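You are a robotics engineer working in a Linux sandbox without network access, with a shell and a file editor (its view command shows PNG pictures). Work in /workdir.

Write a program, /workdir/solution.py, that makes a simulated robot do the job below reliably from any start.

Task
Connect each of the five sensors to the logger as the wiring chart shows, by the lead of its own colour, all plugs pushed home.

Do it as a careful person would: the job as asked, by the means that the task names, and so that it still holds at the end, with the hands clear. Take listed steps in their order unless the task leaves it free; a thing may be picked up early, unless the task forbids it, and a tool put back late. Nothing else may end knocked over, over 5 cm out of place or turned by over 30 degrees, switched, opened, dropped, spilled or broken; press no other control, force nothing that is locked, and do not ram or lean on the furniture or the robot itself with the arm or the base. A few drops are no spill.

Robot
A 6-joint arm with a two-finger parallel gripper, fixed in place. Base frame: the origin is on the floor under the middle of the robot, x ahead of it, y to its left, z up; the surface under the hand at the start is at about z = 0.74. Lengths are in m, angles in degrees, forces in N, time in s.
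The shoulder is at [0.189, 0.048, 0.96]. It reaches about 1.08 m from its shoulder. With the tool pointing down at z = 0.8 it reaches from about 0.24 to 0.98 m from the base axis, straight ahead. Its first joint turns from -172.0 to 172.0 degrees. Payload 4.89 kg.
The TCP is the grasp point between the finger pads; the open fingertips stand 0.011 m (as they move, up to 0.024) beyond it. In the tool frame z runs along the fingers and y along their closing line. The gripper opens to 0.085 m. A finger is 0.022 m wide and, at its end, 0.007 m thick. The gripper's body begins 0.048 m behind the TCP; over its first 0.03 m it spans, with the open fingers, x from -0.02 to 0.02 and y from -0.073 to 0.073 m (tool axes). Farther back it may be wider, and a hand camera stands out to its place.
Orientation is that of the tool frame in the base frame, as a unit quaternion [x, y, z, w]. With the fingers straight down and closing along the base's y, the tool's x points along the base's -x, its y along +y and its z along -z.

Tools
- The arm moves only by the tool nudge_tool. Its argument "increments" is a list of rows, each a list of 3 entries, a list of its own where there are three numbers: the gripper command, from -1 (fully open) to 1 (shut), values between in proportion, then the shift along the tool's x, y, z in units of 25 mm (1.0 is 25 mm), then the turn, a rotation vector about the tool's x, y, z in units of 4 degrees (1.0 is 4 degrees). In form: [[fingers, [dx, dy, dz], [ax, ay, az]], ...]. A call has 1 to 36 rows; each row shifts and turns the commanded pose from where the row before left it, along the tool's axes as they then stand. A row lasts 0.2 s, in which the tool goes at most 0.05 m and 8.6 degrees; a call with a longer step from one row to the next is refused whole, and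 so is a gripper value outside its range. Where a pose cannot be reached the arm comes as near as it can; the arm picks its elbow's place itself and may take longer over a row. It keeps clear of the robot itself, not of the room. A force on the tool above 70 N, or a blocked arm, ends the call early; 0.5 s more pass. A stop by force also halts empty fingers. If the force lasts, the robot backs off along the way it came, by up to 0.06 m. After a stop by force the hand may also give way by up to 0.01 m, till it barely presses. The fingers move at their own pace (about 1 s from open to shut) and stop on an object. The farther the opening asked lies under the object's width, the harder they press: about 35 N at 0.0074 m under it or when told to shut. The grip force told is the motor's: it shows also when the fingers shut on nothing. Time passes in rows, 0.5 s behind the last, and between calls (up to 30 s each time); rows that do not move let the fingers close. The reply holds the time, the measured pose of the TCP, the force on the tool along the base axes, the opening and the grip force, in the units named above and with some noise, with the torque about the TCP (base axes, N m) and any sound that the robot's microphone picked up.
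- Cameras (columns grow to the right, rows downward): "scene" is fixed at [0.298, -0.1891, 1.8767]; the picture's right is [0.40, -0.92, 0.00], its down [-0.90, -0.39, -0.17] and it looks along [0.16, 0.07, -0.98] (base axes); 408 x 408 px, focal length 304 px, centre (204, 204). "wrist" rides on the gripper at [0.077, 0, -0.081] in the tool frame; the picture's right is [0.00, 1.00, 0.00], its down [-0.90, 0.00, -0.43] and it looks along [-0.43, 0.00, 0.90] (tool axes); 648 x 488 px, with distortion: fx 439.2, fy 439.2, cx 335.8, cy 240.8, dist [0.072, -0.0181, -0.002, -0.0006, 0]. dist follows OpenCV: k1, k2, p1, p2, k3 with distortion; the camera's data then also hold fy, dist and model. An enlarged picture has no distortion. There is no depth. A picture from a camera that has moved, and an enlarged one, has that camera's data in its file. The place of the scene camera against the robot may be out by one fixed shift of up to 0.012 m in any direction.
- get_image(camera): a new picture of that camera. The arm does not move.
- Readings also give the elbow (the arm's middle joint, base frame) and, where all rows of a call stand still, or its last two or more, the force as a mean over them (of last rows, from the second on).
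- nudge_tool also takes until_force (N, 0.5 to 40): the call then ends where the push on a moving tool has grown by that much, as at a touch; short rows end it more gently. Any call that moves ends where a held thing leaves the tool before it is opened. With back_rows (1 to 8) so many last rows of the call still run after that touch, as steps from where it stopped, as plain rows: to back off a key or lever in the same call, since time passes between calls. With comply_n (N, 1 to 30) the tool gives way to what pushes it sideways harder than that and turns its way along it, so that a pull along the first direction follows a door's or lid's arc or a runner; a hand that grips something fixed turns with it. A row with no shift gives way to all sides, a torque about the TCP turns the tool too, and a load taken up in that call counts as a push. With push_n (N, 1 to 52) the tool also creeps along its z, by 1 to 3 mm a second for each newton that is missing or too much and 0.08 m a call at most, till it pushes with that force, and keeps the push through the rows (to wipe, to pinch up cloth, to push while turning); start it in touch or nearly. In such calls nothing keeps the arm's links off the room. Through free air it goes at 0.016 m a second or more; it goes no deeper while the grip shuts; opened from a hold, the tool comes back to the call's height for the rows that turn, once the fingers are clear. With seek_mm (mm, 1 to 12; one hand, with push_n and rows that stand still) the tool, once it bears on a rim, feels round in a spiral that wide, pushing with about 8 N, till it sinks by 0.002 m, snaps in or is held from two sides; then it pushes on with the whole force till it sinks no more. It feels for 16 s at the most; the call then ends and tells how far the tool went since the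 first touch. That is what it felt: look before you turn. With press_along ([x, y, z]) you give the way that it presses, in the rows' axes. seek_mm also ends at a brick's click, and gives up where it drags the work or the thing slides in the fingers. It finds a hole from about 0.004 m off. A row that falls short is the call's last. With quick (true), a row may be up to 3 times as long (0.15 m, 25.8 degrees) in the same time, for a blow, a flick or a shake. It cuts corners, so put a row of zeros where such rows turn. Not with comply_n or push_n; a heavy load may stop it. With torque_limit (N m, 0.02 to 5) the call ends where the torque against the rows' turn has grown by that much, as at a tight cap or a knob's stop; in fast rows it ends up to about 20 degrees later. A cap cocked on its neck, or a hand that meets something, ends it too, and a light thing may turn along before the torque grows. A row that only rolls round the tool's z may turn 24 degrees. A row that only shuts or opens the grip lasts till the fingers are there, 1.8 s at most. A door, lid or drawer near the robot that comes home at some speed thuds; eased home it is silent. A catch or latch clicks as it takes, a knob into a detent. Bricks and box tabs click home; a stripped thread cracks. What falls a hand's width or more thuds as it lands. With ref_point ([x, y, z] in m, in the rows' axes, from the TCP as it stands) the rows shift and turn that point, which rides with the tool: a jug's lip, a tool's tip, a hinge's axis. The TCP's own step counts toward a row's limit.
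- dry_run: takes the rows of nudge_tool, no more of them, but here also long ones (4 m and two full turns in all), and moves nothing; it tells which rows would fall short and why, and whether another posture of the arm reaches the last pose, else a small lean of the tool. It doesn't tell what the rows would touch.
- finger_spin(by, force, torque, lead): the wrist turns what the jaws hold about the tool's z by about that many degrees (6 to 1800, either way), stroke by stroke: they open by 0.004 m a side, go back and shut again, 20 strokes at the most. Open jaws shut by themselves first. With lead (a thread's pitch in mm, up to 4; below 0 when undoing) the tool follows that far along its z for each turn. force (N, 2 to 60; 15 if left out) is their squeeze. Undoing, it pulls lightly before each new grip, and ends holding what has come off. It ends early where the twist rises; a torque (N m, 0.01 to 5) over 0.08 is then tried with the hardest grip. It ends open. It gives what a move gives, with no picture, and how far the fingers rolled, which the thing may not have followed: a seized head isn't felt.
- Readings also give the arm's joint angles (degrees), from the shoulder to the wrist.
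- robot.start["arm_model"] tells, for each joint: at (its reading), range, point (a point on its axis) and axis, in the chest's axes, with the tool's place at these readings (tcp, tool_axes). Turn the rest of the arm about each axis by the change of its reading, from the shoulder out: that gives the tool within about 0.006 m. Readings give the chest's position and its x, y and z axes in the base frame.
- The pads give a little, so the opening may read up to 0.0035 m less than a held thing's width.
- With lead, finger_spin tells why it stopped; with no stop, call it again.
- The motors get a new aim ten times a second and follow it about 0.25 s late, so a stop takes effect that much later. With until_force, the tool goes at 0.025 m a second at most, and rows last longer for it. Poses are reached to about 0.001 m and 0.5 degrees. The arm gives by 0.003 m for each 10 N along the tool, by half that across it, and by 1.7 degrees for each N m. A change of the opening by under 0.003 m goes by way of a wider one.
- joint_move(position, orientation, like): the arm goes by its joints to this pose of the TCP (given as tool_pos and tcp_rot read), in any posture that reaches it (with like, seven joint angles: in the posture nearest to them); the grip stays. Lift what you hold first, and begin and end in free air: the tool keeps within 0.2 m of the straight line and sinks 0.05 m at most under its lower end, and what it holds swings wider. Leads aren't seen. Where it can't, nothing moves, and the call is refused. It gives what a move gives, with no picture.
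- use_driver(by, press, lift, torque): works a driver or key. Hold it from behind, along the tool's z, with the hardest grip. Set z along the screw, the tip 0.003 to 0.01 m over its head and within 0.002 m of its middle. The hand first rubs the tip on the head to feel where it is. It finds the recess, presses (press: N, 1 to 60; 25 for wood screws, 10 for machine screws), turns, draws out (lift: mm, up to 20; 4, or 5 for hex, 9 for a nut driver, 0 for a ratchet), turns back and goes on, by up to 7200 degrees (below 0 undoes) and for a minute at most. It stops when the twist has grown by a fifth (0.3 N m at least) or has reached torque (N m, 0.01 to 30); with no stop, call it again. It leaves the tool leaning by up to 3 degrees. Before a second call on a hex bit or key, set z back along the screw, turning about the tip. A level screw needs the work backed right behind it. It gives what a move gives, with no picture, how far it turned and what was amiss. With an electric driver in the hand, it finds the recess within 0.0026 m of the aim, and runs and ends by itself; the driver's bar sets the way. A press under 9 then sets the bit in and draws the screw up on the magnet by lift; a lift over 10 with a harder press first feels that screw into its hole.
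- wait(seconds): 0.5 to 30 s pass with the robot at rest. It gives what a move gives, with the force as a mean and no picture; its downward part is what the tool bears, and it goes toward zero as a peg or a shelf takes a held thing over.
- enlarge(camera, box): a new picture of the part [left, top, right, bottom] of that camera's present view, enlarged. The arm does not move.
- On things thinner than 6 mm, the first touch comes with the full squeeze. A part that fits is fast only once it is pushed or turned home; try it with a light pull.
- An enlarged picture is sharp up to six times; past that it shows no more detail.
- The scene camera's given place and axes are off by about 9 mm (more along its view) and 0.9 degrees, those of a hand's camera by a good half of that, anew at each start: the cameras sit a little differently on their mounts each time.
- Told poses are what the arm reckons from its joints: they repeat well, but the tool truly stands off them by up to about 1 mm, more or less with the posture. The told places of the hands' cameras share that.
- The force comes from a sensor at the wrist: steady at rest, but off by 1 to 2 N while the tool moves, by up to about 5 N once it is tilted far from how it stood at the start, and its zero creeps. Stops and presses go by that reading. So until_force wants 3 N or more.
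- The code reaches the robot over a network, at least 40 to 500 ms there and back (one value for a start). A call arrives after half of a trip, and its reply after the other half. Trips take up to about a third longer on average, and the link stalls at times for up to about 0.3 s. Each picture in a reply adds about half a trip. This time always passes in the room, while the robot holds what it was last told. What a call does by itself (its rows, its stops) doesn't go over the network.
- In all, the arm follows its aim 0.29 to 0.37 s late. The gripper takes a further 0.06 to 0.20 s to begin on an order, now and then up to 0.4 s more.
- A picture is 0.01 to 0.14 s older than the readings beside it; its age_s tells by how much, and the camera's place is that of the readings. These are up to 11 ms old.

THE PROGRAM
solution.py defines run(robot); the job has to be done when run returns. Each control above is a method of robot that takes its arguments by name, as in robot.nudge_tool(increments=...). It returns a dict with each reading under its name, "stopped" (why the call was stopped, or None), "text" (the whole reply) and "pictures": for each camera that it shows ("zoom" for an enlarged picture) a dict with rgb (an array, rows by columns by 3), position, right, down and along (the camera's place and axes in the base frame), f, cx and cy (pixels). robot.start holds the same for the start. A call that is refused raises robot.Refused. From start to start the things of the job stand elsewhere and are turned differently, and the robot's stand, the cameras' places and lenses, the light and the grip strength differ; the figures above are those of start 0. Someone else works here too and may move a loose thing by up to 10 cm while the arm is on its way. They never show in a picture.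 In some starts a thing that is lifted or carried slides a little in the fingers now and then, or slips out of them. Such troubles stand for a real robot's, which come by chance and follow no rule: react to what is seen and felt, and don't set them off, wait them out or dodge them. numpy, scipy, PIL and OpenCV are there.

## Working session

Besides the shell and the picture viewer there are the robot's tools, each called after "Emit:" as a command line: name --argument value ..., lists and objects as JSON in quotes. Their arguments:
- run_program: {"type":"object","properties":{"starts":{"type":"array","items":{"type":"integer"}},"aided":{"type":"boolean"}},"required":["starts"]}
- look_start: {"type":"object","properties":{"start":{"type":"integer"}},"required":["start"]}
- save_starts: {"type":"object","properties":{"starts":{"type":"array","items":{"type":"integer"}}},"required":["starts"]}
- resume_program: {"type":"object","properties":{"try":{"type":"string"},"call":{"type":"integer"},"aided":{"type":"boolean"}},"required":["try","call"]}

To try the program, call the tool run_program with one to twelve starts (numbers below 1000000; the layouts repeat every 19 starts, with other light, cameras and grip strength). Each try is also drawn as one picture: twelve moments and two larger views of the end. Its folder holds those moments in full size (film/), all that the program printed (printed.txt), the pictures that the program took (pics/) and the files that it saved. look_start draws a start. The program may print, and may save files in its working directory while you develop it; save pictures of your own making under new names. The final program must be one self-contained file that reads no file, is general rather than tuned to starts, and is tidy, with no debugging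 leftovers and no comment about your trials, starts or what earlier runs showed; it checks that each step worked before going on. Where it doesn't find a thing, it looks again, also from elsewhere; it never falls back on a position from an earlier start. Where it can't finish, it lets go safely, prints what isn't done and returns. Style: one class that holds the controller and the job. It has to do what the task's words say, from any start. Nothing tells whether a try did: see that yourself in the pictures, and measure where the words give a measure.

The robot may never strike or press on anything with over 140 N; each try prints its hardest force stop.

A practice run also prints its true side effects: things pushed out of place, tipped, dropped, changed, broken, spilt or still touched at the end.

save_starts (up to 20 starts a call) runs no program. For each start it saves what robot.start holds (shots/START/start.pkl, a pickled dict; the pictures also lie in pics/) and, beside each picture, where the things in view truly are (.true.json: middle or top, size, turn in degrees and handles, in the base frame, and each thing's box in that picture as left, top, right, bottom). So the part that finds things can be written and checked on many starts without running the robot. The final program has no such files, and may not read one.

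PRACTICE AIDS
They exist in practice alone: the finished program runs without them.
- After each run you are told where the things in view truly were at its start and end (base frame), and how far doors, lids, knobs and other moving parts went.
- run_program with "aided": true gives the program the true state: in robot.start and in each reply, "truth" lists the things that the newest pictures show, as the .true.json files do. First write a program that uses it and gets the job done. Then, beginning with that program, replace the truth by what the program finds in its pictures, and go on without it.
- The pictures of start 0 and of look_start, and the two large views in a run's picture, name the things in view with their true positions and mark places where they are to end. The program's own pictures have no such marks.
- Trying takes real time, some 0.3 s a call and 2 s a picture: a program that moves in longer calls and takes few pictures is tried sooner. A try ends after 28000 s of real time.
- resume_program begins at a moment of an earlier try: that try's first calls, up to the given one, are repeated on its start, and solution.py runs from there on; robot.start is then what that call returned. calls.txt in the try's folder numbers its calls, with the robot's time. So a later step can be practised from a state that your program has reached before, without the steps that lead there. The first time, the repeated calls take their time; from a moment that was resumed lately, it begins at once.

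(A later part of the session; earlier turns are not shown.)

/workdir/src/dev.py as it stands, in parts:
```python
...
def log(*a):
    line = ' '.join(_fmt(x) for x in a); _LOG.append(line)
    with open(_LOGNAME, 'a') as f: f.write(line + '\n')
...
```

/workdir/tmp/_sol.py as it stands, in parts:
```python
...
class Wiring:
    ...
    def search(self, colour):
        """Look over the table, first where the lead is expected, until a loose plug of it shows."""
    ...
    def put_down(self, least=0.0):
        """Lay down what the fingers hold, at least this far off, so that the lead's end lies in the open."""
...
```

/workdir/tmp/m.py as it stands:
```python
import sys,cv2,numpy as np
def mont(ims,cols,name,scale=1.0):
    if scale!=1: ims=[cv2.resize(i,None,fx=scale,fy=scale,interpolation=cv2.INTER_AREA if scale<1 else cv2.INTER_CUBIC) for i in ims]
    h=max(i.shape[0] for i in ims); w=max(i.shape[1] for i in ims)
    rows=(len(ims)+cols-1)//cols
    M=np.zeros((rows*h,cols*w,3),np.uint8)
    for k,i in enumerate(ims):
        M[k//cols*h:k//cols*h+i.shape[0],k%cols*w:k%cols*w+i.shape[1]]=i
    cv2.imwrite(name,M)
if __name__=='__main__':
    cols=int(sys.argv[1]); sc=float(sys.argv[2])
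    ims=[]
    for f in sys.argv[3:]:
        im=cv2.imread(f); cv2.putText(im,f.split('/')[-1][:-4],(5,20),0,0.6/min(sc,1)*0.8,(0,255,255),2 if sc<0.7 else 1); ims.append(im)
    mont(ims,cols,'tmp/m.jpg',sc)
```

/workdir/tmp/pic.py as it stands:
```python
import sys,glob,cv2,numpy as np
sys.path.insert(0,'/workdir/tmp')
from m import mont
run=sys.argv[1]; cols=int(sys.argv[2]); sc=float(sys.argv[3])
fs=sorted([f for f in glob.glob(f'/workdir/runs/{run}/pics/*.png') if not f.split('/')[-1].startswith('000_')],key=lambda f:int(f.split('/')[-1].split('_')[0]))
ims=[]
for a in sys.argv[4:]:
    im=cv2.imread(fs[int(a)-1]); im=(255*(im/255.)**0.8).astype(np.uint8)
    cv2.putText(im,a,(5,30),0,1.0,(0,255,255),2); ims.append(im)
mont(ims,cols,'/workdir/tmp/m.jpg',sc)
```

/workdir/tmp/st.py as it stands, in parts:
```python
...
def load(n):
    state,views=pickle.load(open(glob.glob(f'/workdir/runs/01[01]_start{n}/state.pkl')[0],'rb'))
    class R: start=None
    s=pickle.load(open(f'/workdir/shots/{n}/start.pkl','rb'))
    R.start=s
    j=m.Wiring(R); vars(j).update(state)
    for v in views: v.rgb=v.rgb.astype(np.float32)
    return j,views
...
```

View /workdir/runs/013_start10/film.png

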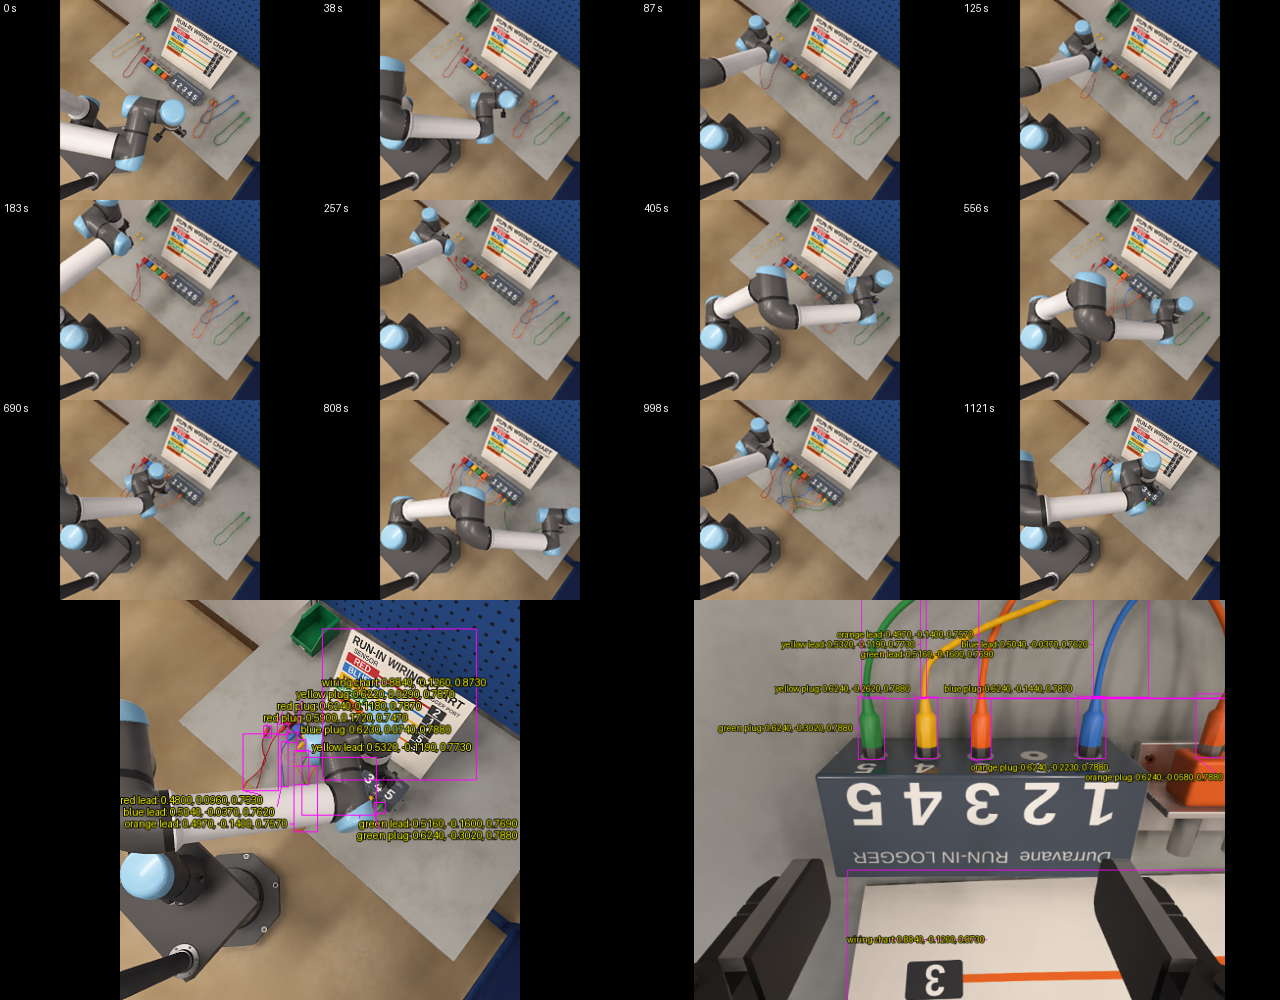

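```bash
cd /workdir && cat > tmp/dg.py <<'E'
"""dg.py RUN [from to]: one line per attempt"""
import sys,re
L=open(f'/workdir/runs/{sys.argv[1]}/log.txt').read().split('\n')
out=[];cur=None;pic=0;t=0;call=0
def xy(s): 
    v=[float(x) for x in s.split()]; return f'({v[0]:.3f},{v[1]:.3f})'
for l in L:
    m=re.match(r'    #(\d+) (\w+)',l)
    if m:
        call=int(m.group(1))
        p=re.search(r'pic(\d+)',l)
        if p: pic=int(p.group(1))
        p=re.search(r' t ([\d.]+)',l)
        if p: t=float(p.group(1))
        h=re.search(r'heard: ([\w, ]+)',l)
        if h and cur is not None and h.group(1)!='snap': cur.append('*'+h.group(1)+'*')
        continue
    m=re.match(r'> (connect_one_end|inspect|plug_in_again) \[(\w*)',l)
    if m:
        cur=[f'#{call} t{t:.0f} {m.group(2) if m.group(1)[0]=="c" else m.group(1)}']; out.append(cur); continue
    if cur is None:
        if l.startswith('PRINT'): out.append([l])
        continue
    m=re.match(r'< look_closely .* = \{colour=\w+ place=\[(.*?)\] heading=(\S+)',l)
    if m: cur.append(f'p{pic}{xy(m.group(1))}h{float(m.group(2)):.0f}')
    if l.startswith('< search') and '= []' in l: cur.append('NOPLUG')
    if l.startswith('> loosen'): cur.append('LOOSEN')
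    m=re.match(r'> take_hold \[\{colour=(\w+) spot=\[(.*?)\].*radius=(\S+) .*angles=\[(.*?)\] opening=(\S+) rise=(\S+) cost=([\d.]+)',l)
    if m:
        a=[float(x) for x in m.group(4).split()]
        k={'0.007':'body','0.0024':'pin','0.0021':'cable'}[m.group(3)]
        cur.append((f'p{pic} {m.group(1)} {k}{xy(m.group(2))}' if 'LOOSEN' in cur else 'grip')+f' c{float(m.group(7)):.1f}'+(f' lean{a[1]:.0f}' if a[1] else '')+(' rise' if float(m.group(6))>0.002 else ''))
    m=re.match(r'< put_down.*?= (.*)',l)
    if l.startswith('MOVE'): cur.append(l)
    if l.startswith('> seek'): cur.append('SEEK')
    m=re.match(r'< insert  = (\w+)',l)
    if m: cur.append('IN' if m.group(1)=='True' else 'notin')
    m=re.match(r'< gap_at \[<view (\d+)>, \w+, (\w+)\] = (\S+)',l)
    if m: cur.append(f'{m.group(2)[:2]}:'+('None' if m.group(3)=='None' else f'{float(m.group(3))*1000:.1f}'))
    if l.startswith('PRINT'): cur.append('!! '+l.split(': ',1)[-1][:60])
a,b=(int(sys.argv[2]),int(sys.argv[3])) if len(sys.argv)>3 else (0,999)
for c in out[a:b]: print(' '.join(c))
E
for s in 0 9 18; do echo == $s; python3 tmp/dg.py 013_start$s; done
```

```text
== 0
#35 t49 orange p17(0.552,-0.384)h-17 LOOSEN p18 orange cable(0.500,-0.397) c3.4
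#53 t78 orange p20(0.618,-0.448)h-9 grip c2.8 rise !! the fingers met something on their way down
#60 t90 orange p22(0.618,-0.448)h-9 grip c5.8 rise !! the fingers met something on their way down
#67 t103 orange p24(0.555,-0.383)h-24 LOOSEN p25 orange cable(0.491,-0.357) c3.7
#85 t132 orange p27(0.608,-0.443)h-10 grip c2.8 rise !! the fingers met something on their way down
#92 t145 orange p29(0.608,-0.443)h-10 grip c5.8 rise !! the fingers met something on their way down
#99 t158 orange p31(0.489,-0.268)h41 LOOSEN p32 orange cable(0.463,-0.292) c2.9
#116 t184 red p34(0.782,0.091)h17 grip c1.3 IN
#148 t233 red p38(0.559,0.238)h20 grip c1.3 IN
#180 t280 blue p42(0.664,-0.485)h-23 grip c2.8 rise IN
#212 t328 blue p46(0.630,-0.511)h-43 grip c2.7 rise IN
#247 t378 green p55(0.425,-0.356)h-68 grip c2.9 rise IN
#281 t430 green p59(0.499,-0.324)h-67 LOOSEN p60 green cable(0.420,-0.225) c5.2
#298 t458 green p62(0.512,-0.347)h-72 LOOSEN p63 green pin(0.522,-0.379) c2.3
#316 t487 green p65(0.454,-0.381)h-82 grip c1.3 IN
#346 t535 yellow p69(0.729,0.300)h-3 grip c1.3 IN
#376 t580 yellow p73(0.576,0.301)h31 grip c1.3 IN
#409 t629 inspect re:-0.9 ye:-0.7 gr:-0.7 bl:-0.6 2:-0.5 4:-0.1 5:1.2 1:-0.5
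#413 t634 orange p79(0.423,-0.309)h58 LOOSEN p80 orange cable(0.377,-0.371) c4.0
#431 t668 orange p82(0.479,-0.412)h54 LOOSEN p83 orange cable(0.455,-0.444) c3.6
#449 t705 orange p85(0.493,-0.421)h62 grip c1.4 IN
#477 t748 orange p89(0.450,-0.409)h-56 grip c1.1 IN
#505 t789 inspect re:-0.8 or:-0.5 ye:-0.6 gr:-0.5 bl:-0.5 2:-0.6 3:-0.5 4:-0.2 5:1.1 1:-0.6
== 9
#35 t48 orange p17(0.788,-0.502)h2 grip c1.3 IN
#67 t96 orange p21(0.506,-0.502)h-45 LOOSEN !! the lead cannot be got at
#72 t104 orange p23(0.506,-0.502)h-45 LOOSEN p24 orange cable(0.410,-0.430) c5.0
#90 t132 orange p26(0.488,-0.437)h-71 LOOSEN p27 orange cable(0.395,-0.340) c5.3
#108 t162 orange p29(0.480,-0.418)h-89 LOOSEN p30 orange cable(0.416,-0.299) c5.4
#125 t191 orange p32(0.480,-0.413)h-110 LOOSEN p33 orange cable(0.447,-0.265) c5.8
#143 t222 orange p35(0.496,-0.480)h-90 LOOSEN p36 orange pin(0.496,-0.514) c2.3
#161 t253 red p38(0.758,0.090)h-15 grip c1.3 IN
#191 t297 red p42(0.477,0.029)h36 LOOSEN p43 red body(0.489,0.038) c2.4
#208 t322 red p45(0.466,0.072)h38 grip c1.3 IN
#238 t365 yellow p49(0.568,0.137)h-3 grip c1.3 IN
#268 t409 yellow p53(0.546,0.164)h34 grip c1.3 IN
#301 t457 blue p57(0.743,-0.585)h23 grip c1.4 IN
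#333 t504 blue p61(0.578,-0.583)h-33 grip c1.2 IN
#366 t551 green p65(0.642,-0.725)h29 LOOSEN p66 green cable(0.615,-0.742) c3.6 lean14 !! the fingers met something on their way down
#375 t571 green p68(0.642,-0.725)h29 LOOSEN p69 green cable(0.602,-0.748) c3.9 lean14
#393 t602 green p71(0.614,-0.673)h18 grip c1.4 IN
#423 t644 green p75(0.579,-0.719)h-30 grip c1.2 IN
#456 t691 inspect re:-0.4 ye:-0.2 gr:-0.8 bl:-0.6 2:-0.8 3:0.4 4:-0.5 5:-0.9 1:-0.7
#460 t695 orange p81(0.374,-0.362)h173 grip c2.8 rise IN
#486 t741 inspect re:-0.3 or:-0.3 ye:-0.1 gr:-0.5 bl:-0.5 2:-0.6 3:0.7 4:-0.5 5:-0.6 1:-0.5
== 18
#35 t52 red p17(0.698,0.029)h19 grip c1.4 IN
#66 t100 red p21(0.437,0.118)h34 grip c2.7 rise IN
#97 t146 orange p25(0.637,-0.409)h-39 grip c1.3 IN
#128 t194 orange p29(0.571,-0.464)h71 LOOSEN p30 orange cable(0.535,-0.511) c3.5
#145 t224 orange p32(0.583,-0.543)h52 grip c1.3 IN
#177 t273 yellow p36(0.663,0.122)h-9 grip c1.5 IN
#208 t321 yellow p40(0.539,0.164)h19 grip c1.4 IN
#240 t371 blue p44(0.731,-0.561)h9 grip c1.4 IN
#272 t420 blue p48(0.520,-0.537)h-37 grip c1.2 IN
#306 t471 green p52(0.625,-0.685)h-0 grip c1.5 IN
#337 t521 green p56(0.520,-0.677)h-32 grip c1.3 IN
#370 t571 inspect re:-0.9 or:-0.6 ye:-0.0 gr:-0.8 bl:-0.9 2:-0.5 3:-0.5 4:-0.4 5:-0.4 1:-0.6
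```

```bash
cd /workdir && cat > tmp/seat.py <<'E'
"""seat.py RUN: history of the seated plugs' true places"""
import sys,pickle,numpy as np
def things(rep):
    T=rep.get('truth') or []
    return T['things'] if isinstance(T,dict) else T
for run in sys.argv[1:]:
    C=pickle.load(open(f'/workdir/runs/{run}/rec.pkl','rb')); H={}
    for k,(n,kw,rep) in enumerate(C):
        if n!='get_image': continue
        for t in things(rep):
            c=t['centre']
            if t['name'].endswith('plug') and 0.78<c[2]<0.795:
                key=(t['name'][:3],round(c[1]*50)); v=(c[0],t.get('yaw'),t.get('tilt'))
                h=H.setdefault(key,[])
                if not h or h[-1][1][0]!=v[0] or abs(h[-1][1][1]-v[1])>1: h.append((k,v))
    print(run)
    for key,h in H.items():
        if len(h)>1 or h[0][1][1] not in(-89,-90,-91): print(' ',key,' '.join(f'#{k}:{v[0]}/{v[1]}/{v[2]}' for k,v in h))
E
python3 tmp/seat.py 013_start0 013_start9 013_start10 013_start18; python3 tmp/pic.py 013_start0 3 0.72 20 27 59 62 79 93
```

```text
013_start0
  ('blu', 4) #249:0.524/-88.0/89
  ('gre', -15) #283:0.522/-92.0/89 #300:0.522/-87.0/90 #348:0.522/-93.0/91
013_start9
  ('ora', -19) #69:0.524/-90.0/92 #110:0.522/-94.0/90 #145:0.522/-86.0/90 #488:0.522/-91.0/91
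  ('yel', -21) #303:0.524/-90.0/91 #488:0.524/-92.0/90
  ('gre', -23) #425:0.524/-90.0/90 #488:0.524/-92.0/91
013_start10
  ('red', 6) #66:0.624/-90.0/92 #92:0.619/-94.0/91 #105:0.619/-90.0/96 #176:0.624/-90.0/92
  ('yel', 1) #401:0.622/-87.0/91
013_start18
```

View /workdir/tmp/m.jpg

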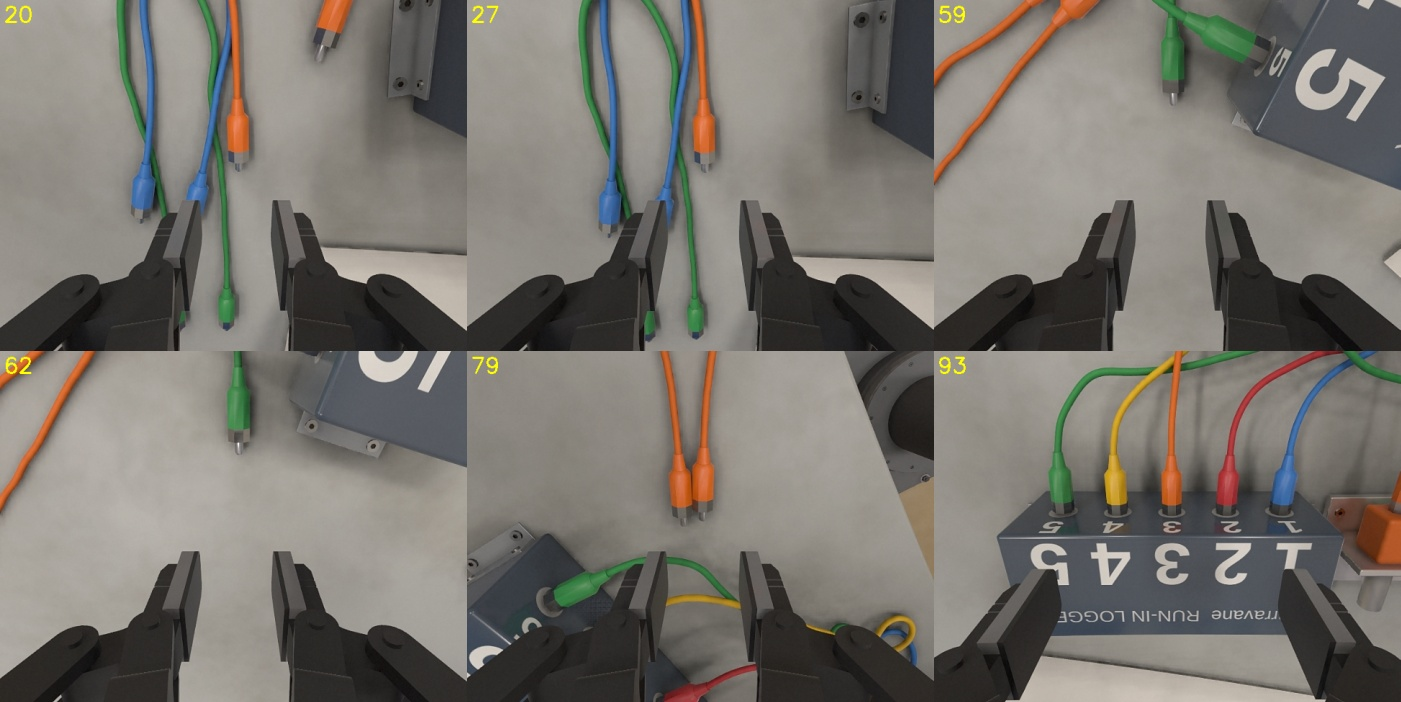

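```bash
cd /workdir && grep -A12 '^    #27[0-1] ' runs/013_start0/log.txt | grep '^    #' | cut -c1-140 | sort -u | head -16; echo; grep -B14 '^    #39[89] ' runs/013_start10/log.txt | grep '^    #' | cut -c1-140 | sort -u; echo; awk '/^    #(7[6-9]|8[0-9]|9[0-2]) /' runs/013_start10/log.txt | cut -c1-140
```

```text
    #270 nudge_tool 10  t 415.4 [ 0.4457 -0.3026  0.8403] F [-0.1 -0.5  0.6] op 0.0141 34.9 
    #271 nudge_tool 2  t 416.6 [ 0.4847 -0.302   0.8401] F [-1.1  0.1 -0.2] op 0.0141 34.8 
    #272 nudge_tool 2  t 417.8 [ 0.494  -0.3024  0.8061] F [-0.8  0.2  0. ] op 0.0141 35 
    #273 nudge_tool 2  t 418.9 [ 0.494  -0.3023  0.806 ] F [-0.9  0.2  0. ] op 0.0141 35 
    #274 enlarge pic57
    #275 nudge_tool 4  t 421 [ 0.5039 -0.3025  0.8084] F [-0.41  0.29  0.14] op 0.0141 34.7 
    #276 nudge_tool 6  t 423 [ 0.5157 -0.3022  0.8081] F [-2.06 -0.7  -1.18] op 0.0141 34.5 
    #277 nudge_tool 5  t 424.8 [ 0.5227 -0.3026  0.8077] F [-14.99  -0.04   1.72] op 0.0141 33.9 heard: snap
    #278 nudge_tool 4  t 426.3 [ 0.5224 -0.3026  0.8074] F [ 5.05 -0.97 -4.16] op 0.0141 34.5 
    #279 nudge_tool 3  t 427.7 [ 0.5226 -0.3026  0.8075] F [-2.93 -1.59 -2.14] op 0.0141 34.9 

    #388 nudge_tool 4  t 693.5 [ 0.5433 -0.2616  0.8397] F [-0.1  0.9 -0.7] op 0.0136 28.7 
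    #389 nudge_tool 2  t 694.9 [ 0.5828 -0.2611  0.8393] F [-0.7  0.5 -0.5] op 0.0136 28.7 
    #390 nudge_tool 2  t 696.3 [ 0.5928 -0.2619  0.8066] F [-0.8  0.7 -0.6] op 0.0136 29.2 
    #391 nudge_tool 2  t 697.7 [ 0.5927 -0.262   0.8067] F [-0.5  0.1 -0.5] op 0.0136 28.1 
    #392 enlarge pic70
    #393 nudge_tool 4  t 700.4 [ 0.6013 -0.2621  0.8041] F [-0.72  0.36 -0.75] op 0.0136 28.7 
    #394 nudge_tool 6  t 702.6 [ 0.613  -0.262   0.8047] F [-5.38  0.55  1.86] op 0.0136 29 
    #395 nudge_tool 5  t 704.6 [ 0.6195 -0.2619  0.805 ] F [-15.08   1.16   4.86] op 0.0136 28.4 heard: snap
    #396 nudge_tool 4  t 706.4 [ 0.6191 -0.2619  0.8047] F [3.55 1.59 0.65] op 0.0136 28.6 
    #397 nudge_tool 3  t 708 [ 0.6192 -0.2619  0.8048] F [-2.55  2.14  2.18] op 0.0136 28.8 
    #398 nudge_tool 1  t 709.9 [ 0.6192 -0.2618  0.8048] F [-0.7   0.48  0.42] op 0.0236 0 
    #399 nudge_tool 3  t 711.5 [ 0.6198 -0.2621  0.86  ] F [ 0.1  0.3 -0.2] op 0.0236 0 

    #76 nudge_tool 4  t 131.6 [0.4933 0.1105 0.8139] F [ 0.41 -0.3  -0.45] op 0.0204 0.1 
    #77 nudge_tool 10 {until_force:4} t 134.6 [0.4932 0.111  0.7702] F [ 0.  -0.6  0.4] op 0.0204 0.1 
    #78 nudge_tool 7 {until_force:4} t 136.8 [0.4934 0.1108 0.7639] F [-0.1  0.   0.1] op 0.0204 0.1 stopped in row 7: the force on the tool
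    #79 nudge_tool 2  t 138.2 [0.4933 0.111  0.765 ] F [-0.5  0.1 -0.6] op 0.0204 0.1 
    #80 nudge_tool 1  t 139.8 [0.4933 0.111  0.765 ] F [-0.58  0.29 -0.66] op 0.0028 29.4 
    #81 nudge_tool 2  t 141.3 [0.4926 0.1112 0.7848] F [-0.7  0.  -0.2] op 0.0028 29.6 
    #82 nudge_tool 4  t 143.1 [0.5247 0.0567 0.7851] F [-0.8  0.5 -0.5] op 0.0028 28.8 
    #83 nudge_tool 4  t 145 [0.5566 0.005  0.785 ] F [ 2.5 10.4  0.1] op 0.0032 28.5 
    #84 nudge_tool 5  t 147 [0.524  0.0566 0.7845] F [-0.4 -0.4  0.1] op 0.0028 28.7 
    #85 nudge_tool 1  t 148.2 [0.5241 0.0565 0.7845] F [-0.2 -0.3  0. ] op 0.0028 29.3 
    #86 nudge_tool 1  t 149.4 [0.5241 0.0565 0.7845] F [-0.3 -0.2  0.1] op 0.0028 29.3 
    #87 nudge_tool 1  t 150.6 [0.5242 0.0566 0.7805] F [ 0.1 -0.8 -0.6] op 0.0028 29.2 
    #88 nudge_tool 4 {until_force:4} t 152.5 [0.5244 0.0567 0.7678] F [-0.7  0.2  1.6] op 0.0028 28.5 stopped in row 4: the force on the too
    #89 nudge_tool 1  t 153.9 [0.5243 0.0568 0.7681] F [-0.07  0.18  0.7 ] op 0.014 0 
    #90 nudge_tool 5  t 155.9 [0.5242 0.0567 0.8603] F [ 0.1 -0.5 -0.6] op 0.014 0.1 
    #91 nudge_tool 7  t 158.3 [0.5914 0.0974 1.0621] F [-0.55  0.21  0.17] op 0.0852 0.2 
    #92 get_image pic25
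```

```bash
cd /workdir && cat > tmp/ins.py <<'E'
"""ins.py RUNS: per insertion"""
import sys,pickle,numpy as np
def things(rep):
    T=rep.get('truth') or []
    return T['things'] if isinstance(T,dict) else T
for run in sys.argv[1:]:
    C=pickle.load(open(f'/workdir/runs/{run}/rec.pkl','rb')); print(run)
    for k,(n,kw,rep) in enumerate(C):
        if n!='enlarge' or k+3>=len(C) or C[k+2][0]!='nudge_tool': continue
        tool=np.array(C[k-1][2]['tool_pos'])
        pl=[t for t in things(rep) if t['name'].endswith('plug') and np.linalg.norm(np.array(t['centre'])-tool)<0.032]
        seq=[]; i=k+1
        while i<len(C) and C[i][0]=='nudge_tool' and C[i][2]['opening']<0.02: seq.append(C[i][2]); i+=1
        if not pl or not any('snap' in str(s.get('heard')) for s in seq) and not (len(seq)>2 and max(-s.get('mean force',s['force'])[0] for s in seq)>8): continue
        t=pl[0]; off=np.array(t['centre'])-tool
        F=np.array([s.get('mean force',s['force']) for s in seq]); P=np.array([s['tool_pos'] for s in seq]); b=F[:,0].argmin()
        after=None
        for j in range(i,len(C)):
            a=[u for u in things(C[j][2]) if C[j][0]=='get_image' and u['name']==t['name'] and np.linalg.norm(np.array(u['centre'])-P[b]-off)<0.008]
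            if a: after=a[0]; break
        print(f" #{k} {t['name'][:3]} tilt {t['tilt']} implied {(P[b]+off).round(4)} F {F[b].round(0)} first F {F[1].round(0)} n {len(seq)} after",after and (after['centre'],after['yaw'],after['tilt']), [s['heard'] for s in seq if s.get('heard')])
E
python3 tmp/ins.py 013_start0 013_start10 013_start9
```

```text
013_start0
 #140 red tilt 94 implied [0.5255 0.1178 0.7887] F [-14.  -1.   3.] first F [-4. -1.  2.] n 6 after ([0.524, 0.118, 0.788], -90.0, 89) ['snap']
 #172 red tilt 90 implied [ 0.5233 -0.1826  0.7885] F [-16.   0.   5.] first F [-6.  0.  2.] n 6 after ([0.524, -0.183, 0.788], -90.0, 90) ['snap']
 #204 blu tilt 89 implied [ 0.5233 -0.1437  0.7881] F [-16.   1.   5.] first F [-6.  1.  2.] n 6 after ([0.524, -0.144, 0.788], -90.0, 89) ['snap']
 #239 blu tilt 88 implied [0.5237 0.0744 0.7883] F [-13.  -0.   5.] first F [-5. -0.  2.] n 6 after ([0.524, 0.073, 0.788], -88.0, 89) ['snap']
 #274 gre tilt 84 implied [ 0.5227 -0.3023  0.7907] F [-15.  -0.   2.] first F [-2. -1. -1.] n 5 after ([0.522, -0.301, 0.789], -92.0, 89) ['snap']
 #337 gre tilt 81 implied [ 0.5225 -0.0133  0.7894] F [-14.  -2.  -1.] first F [-2. -0. -2.] n 7 after ([0.523, -0.014, 0.789], -89.0, 87) ['snap']
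 #369 yel tilt 90 implied [0.5243 0.0303 0.7883] F [-15.  -0.   7.] first F [-6.  0.  1.] n 5 after ([0.524, 0.03, 0.788], -90.0, 91) ['snap']
 #401 yel tilt 90 implied [ 0.5245 -0.2628  0.7875] F [-17.   1.   6.] first F [-7. -1.  3.] n 6 after ([0.524, -0.263, 0.788], -90.0, 91) ['snap']
 #470 ora tilt 90 implied [ 0.5239 -0.2233  0.7877] F [-18.  -0.   6.] first F [-7. -1.  4.] n 5 after ([0.524, -0.223, 0.788], -90.0, 90) ['snap']
 #498 ora tilt 90 implied [ 0.5238 -0.058   0.788 ] F [-14.  -0.   6.] first F [-5. -0.  3.] n 5 after ([0.524, -0.058, 0.788], -90.0, 90) ['snap']
013_start10
 #57 red tilt 90 implied [0.6239 0.1185 0.7869] F [-16.   0.   6.] first F [-7.  0.  2.] n 5 after ([0.624, 0.118, 0.787], -90.0, 92) ['snap']
 #167 red tilt 90 implied [0.6241 0.1182 0.7868] F [-17.  -1.   5.] first F [-6.  1.  2.] n 5 after ([0.624, 0.118, 0.787], -90.0, 92) ['snap']
 #214 ora tilt 85 implied [ 0.6227 -0.2225  0.7884] F [-16.   1.   4.] first F [-5. -0.  3.] n 5 after ([0.624, -0.223, 0.788], -90.0, 90) ['snap']
 #246 ora tilt 87 implied [ 0.6235 -0.0577  0.7887] F [-15.   0.   4.] first F [-4.  0.  1.] n 5 after ([0.624, -0.058, 0.788], -90.0, 89) ['snap']
 #294 blu tilt 90 implied [ 0.624  -0.1438  0.7877] F [-15.   1.   5.] first F [-6.  0.  2.] n 5 after ([0.624, -0.144, 0.787], -90.0, 92) ['snap']
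 #327 blu tilt 90 implied [0.6246 0.0748 0.7882] F [-13.   1.   2.] first F [-11.  -0.   2.] n 7 after ([0.623, 0.074, 0.788], -90.0, 91) ['snap']
 #359 yel tilt 90 implied [0.6155 0.0307 0.7863] F [-13.   0.   3.] first F [-13.   0.   3.] n 7 after ([0.622, 0.03, 0.787], -90.0, 91) ['snap']
 #392 yel tilt 90 implied [ 0.6238 -0.2629  0.7873] F [-15.   1.   5.] first F [-5.  1.  2.] n 5 after ([0.624, -0.263, 0.788], -90.0, 91) ['snap']
 #439 gre tilt 90 implied [ 0.6244 -0.302   0.7883] F [-15.   4.   2.] first F [-2.  1. -1.] n 7 after ([0.624, -0.302, 0.788], -90.0, 90) ['snap']
 #473 gre tilt 90 implied [ 0.6236 -0.014   0.7881] F [-17.  -2.   3.] first F [-3.  0.  2.] n 6 after ([0.624, -0.014, 0.788], -90.0, 91) ['snap']
013_start9
 #59 ora tilt 90 implied [ 0.524  -0.3723  0.7875] F [-13.   0.   4.] first F [-5.  0.  2.] n 6 after ([0.524, -0.373, 0.787], -90.0, 92) ['snap']
 #184 red tilt 90 implied [ 0.5237 -0.032   0.7881] F [-12.  -0.   4.] first F [-5.  0.  1.] n 5 after ([0.524, -0.032, 0.788], -90.0, 91) ['snap']
 #231 red tilt 90 implied [ 0.5243 -0.333   0.7878] F [-13.   2.   5.] first F [-4.  1.  2.] n 5 after ([0.524, -0.333, 0.788], -90.0, 90) ['snap']
 #260 yel tilt 90 implied [ 0.5237 -0.1199  0.7871] F [-17.  -1.   6.] first F [-5.  1.  2.] n 6 after ([0.524, -0.12, 0.787], -90.0, 92) ['snap']
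 #293 yel tilt 90 implied [ 0.5244 -0.4126  0.7879] F [-14.   2.   5.] first F [-6.  3.  2.] n 6 after ([0.524, -0.413, 0.787], -90.0, 91) ['snap']
 #326 blu tilt 90 implied [ 0.5237 -0.2944  0.788 ] F [-12.   0.   2.] first F [-5.  0.  0.] n 5 after ([0.524, -0.294, 0.787], -90.0, 91) ['snap']
 #359 blu tilt 90 implied [ 0.5237 -0.076   0.7877] F [-15.  -1.   5.] first F [-5. -0.  2.] n 5 after ([0.524, -0.076, 0.788], -90.0, 90) ['snap']
 #415 gre tilt 90 implied [ 0.5236 -0.4522  0.7888] F [-14.   1.   2.] first F [-3.  1. -0.] n 6 after ([0.524, -0.452, 0.788], -90.0, 90) ['snap']
 #448 gre tilt 90 implied [ 0.5242 -0.1643  0.7883] F [-15.  -1.   2.] first F [-3.  0.  1.] n 6 after ([0.524, -0.164, 0.788], -90.0, 90) ['snap']
 #479 ora tilt 92 implied [ 0.5237 -0.2084  0.787 ] F [-16.   0.   6.] first F [-5.  1.  3.] n 5 after ([0.523, -0.208, 0.788], -90.0, 91) ['snap']
```

```bash
cd /workdir && python3 tmp/dg.py 013_start7 | sed 's/!! the robot refused.*//' > tmp/o.txt; grep ' blue' tmp/o.txt | head -22; echo; grep ' orange' tmp/o.txt | head -9;  echo; grep ' red' tmp/o.txt | head -4; echo; grep ' green' tmp/o.txt | head -12; echo;  python3 tmp/dg.py 013_start2 | sed 's/!! the robot refused.*//' | grep LOOSEN | head -14
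```

```text
#372 t693 blue p61(0.573,-0.572)h-19 grip c2.7 rise 
#388 t726 blue p63(0.530,-0.536)h-21 LOOSEN p64 blue cable(0.496,-0.524) c3.1
#405 t758 blue p66(0.474,-0.506)h-20 LOOSEN p67 blue cable(0.440,-0.494) c3.1
#422 t790 blue p69(0.447,-0.454)h-16 LOOSEN p70 blue body(0.471,-0.485) c3.8
#439 t822 blue p72(0.458,-0.375)h-5 grip c3.6 
#455 t851 blue p74(0.449,-0.401)h-19 grip c1.2 
#471 t880 blue p76(0.445,-0.341)h8 grip c1.3 
#947 t1774 blue p144(0.449,-0.401)h-19 grip c4.2 
#963 t1805 blue p146(0.446,-0.341)h8 grip c4.2 
#979 t1834 blue p148(0.447,-0.341)h10 LOOSEN p149 blue body(0.455,-0.340) c2.0
#997 t1866 blue p151(0.423,-0.253)h29 grip c1.2 
#1013 t1894 blue p153(0.423,-0.253)h31 grip c4.3 
#1029 t1922 blue p155(0.423,-0.253)h32 LOOSEN p156 blue body(0.416,-0.257) c2.1
#1047 t1954 blue p158(0.417,-0.154)h48 grip c1.3 
#1515 t2834 blue p223(0.446,-0.397)h-33 grip c1.5 
#1531 t2864 blue p225(0.420,-0.158)h46 grip c4.4 
#1547 t2892 blue p227(0.447,-0.396)h-37 grip c4.5 
#1563 t2921 blue p229(0.421,-0.158)h46 LOOSEN p230 blue body(0.415,-0.164) c2.2
#1581 t2953 blue p232(0.420,-0.051)h64 grip c1.3 
#1597 t2981 blue p234(0.420,-0.051)h64 grip c4.3 
#1613 t3011 blue p236(0.421,-0.051)h65 LOOSEN p237 blue body(0.425,-0.043) c2.0
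#2076 t3880 blue p312(0.422,0.056)h74 grip c1.2 

#147 t256 orange p31(0.668,-0.323)h3 grip c1.6 
#165 t292 orange p33(0.613,-0.480)h83 grip c3.1 rise !! the fingers did not shut on the lead alone
#176 t314 orange p35(0.572,-0.491)h108 grip c1.4 
#192 t347 orange p37(0.585,-0.477)h107 grip c1.4 
#208 t381 orange p39(0.584,-0.477)h103 grip c4.5 
#224 t415 orange p41(0.584,-0.477)h102 p42(0.668,-0.367)h7 grip c1.5 
#243 t456 orange p44(0.595,-0.479)h85 grip c1.3 
#715 t1323 orange p110(0.682,-0.474)h-2 grip c2.9 rise 
#731 t1354 orange p112(0.680,-0.473)h1 grip c5.1 

#35 t57 red p17(0.699,0.173)h12 grip c1.4 
#51 t88 red p19(0.710,0.131)h12 grip c1.4 
#67 t117 red p21(0.705,0.193)h13 grip c1.4 
#83 t144 red p23(0.759,0.160)h13 grip c1.3 

#487 t908 green p78(0.701,-0.585)h9 grip c1.3 
#503 t938 green p80(0.685,-0.595)h10 grip c1.3 
#519 t968 green p82(0.685,-0.595)h10 grip c4.3 
#535 t997 green p84(0.690,-0.543)h15 LOOSEN p85 green cable(0.654,-0.553) c2.9
#552 t1028 green p87(0.646,-0.556)h13 grip c1.5 
#568 t1058 green p89(0.609,-0.566)h11 grip c1.3 
#584 t1088 green p91(0.647,-0.600)h16 grip c1.3 
#1063 t1982 green p160(0.652,-0.620)h16 grip c1.3 
#1079 t2012 green p162(0.653,-0.620)h15 grip c4.3 
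#1095 t2042 green p164(0.611,-0.563)h10 grip c6.1 
#1111 t2072 green p166(0.581,-0.581)h13 grip c1.2 
#1127 t2102 green p168(0.633,-0.623)h19 grip c1.3 

#133 t210 red p30(0.791,0.217)h12 LOOSEN p31 red cable(0.756,0.209) c2.9
#358 t588 yellow p59(0.699,0.338)h15 LOOSEN p60 yellow body(0.714,0.342) c2.5
#375 t616 blue p62(0.905,-0.368)h23 LOOSEN p63 blue cable(0.872,-0.381) c2.9
#488 t804 green p77(0.856,-0.536)h-16 LOOSEN p78 green cable(0.821,-0.527) c3.7 lean14
#714 t1175 orange p115(0.762,-0.436)h-3 LOOSEN p116 orange cable(0.701,-0.454) c4.1
#989 t1640 blue p148(0.734,-0.372)h26 LOOSEN p149 blue cable(0.679,-0.396) c3.5
#1118 t1845 green p165(0.683,-0.570)h-21 LOOSEN p166 green body(0.697,-0.575) c2.2
#1215 t2008 red p178(0.795,0.228)h7 LOOSEN p179 red body(0.820,0.232) c2.4
#1424 t2362 yellow p205(0.765,0.387)h8 LOOSEN p206 yellow body(0.785,0.390) c2.5
#1601 t2652 blue p228(0.729,-0.427)h20 LOOSEN p229 blue body(0.743,-0.422) c2.3
#1714 t2834 green p243(0.722,-0.519)h-3 LOOSEN p244 green cable(0.685,-0.517) c3.3
#1764 t2918 red p250(0.787,0.246)h8 LOOSEN p251 red body(0.795,0.247) c2.1
#1941 t3213 orange p273(0.611,-0.394)h10 LOOSEN p274 orange body(0.603,-0.395) c2.1
#2070 t3425 yellow p290(0.736,0.387)h5 LOOSEN p291 yellow cable(0.700,0.384) c2.9
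```

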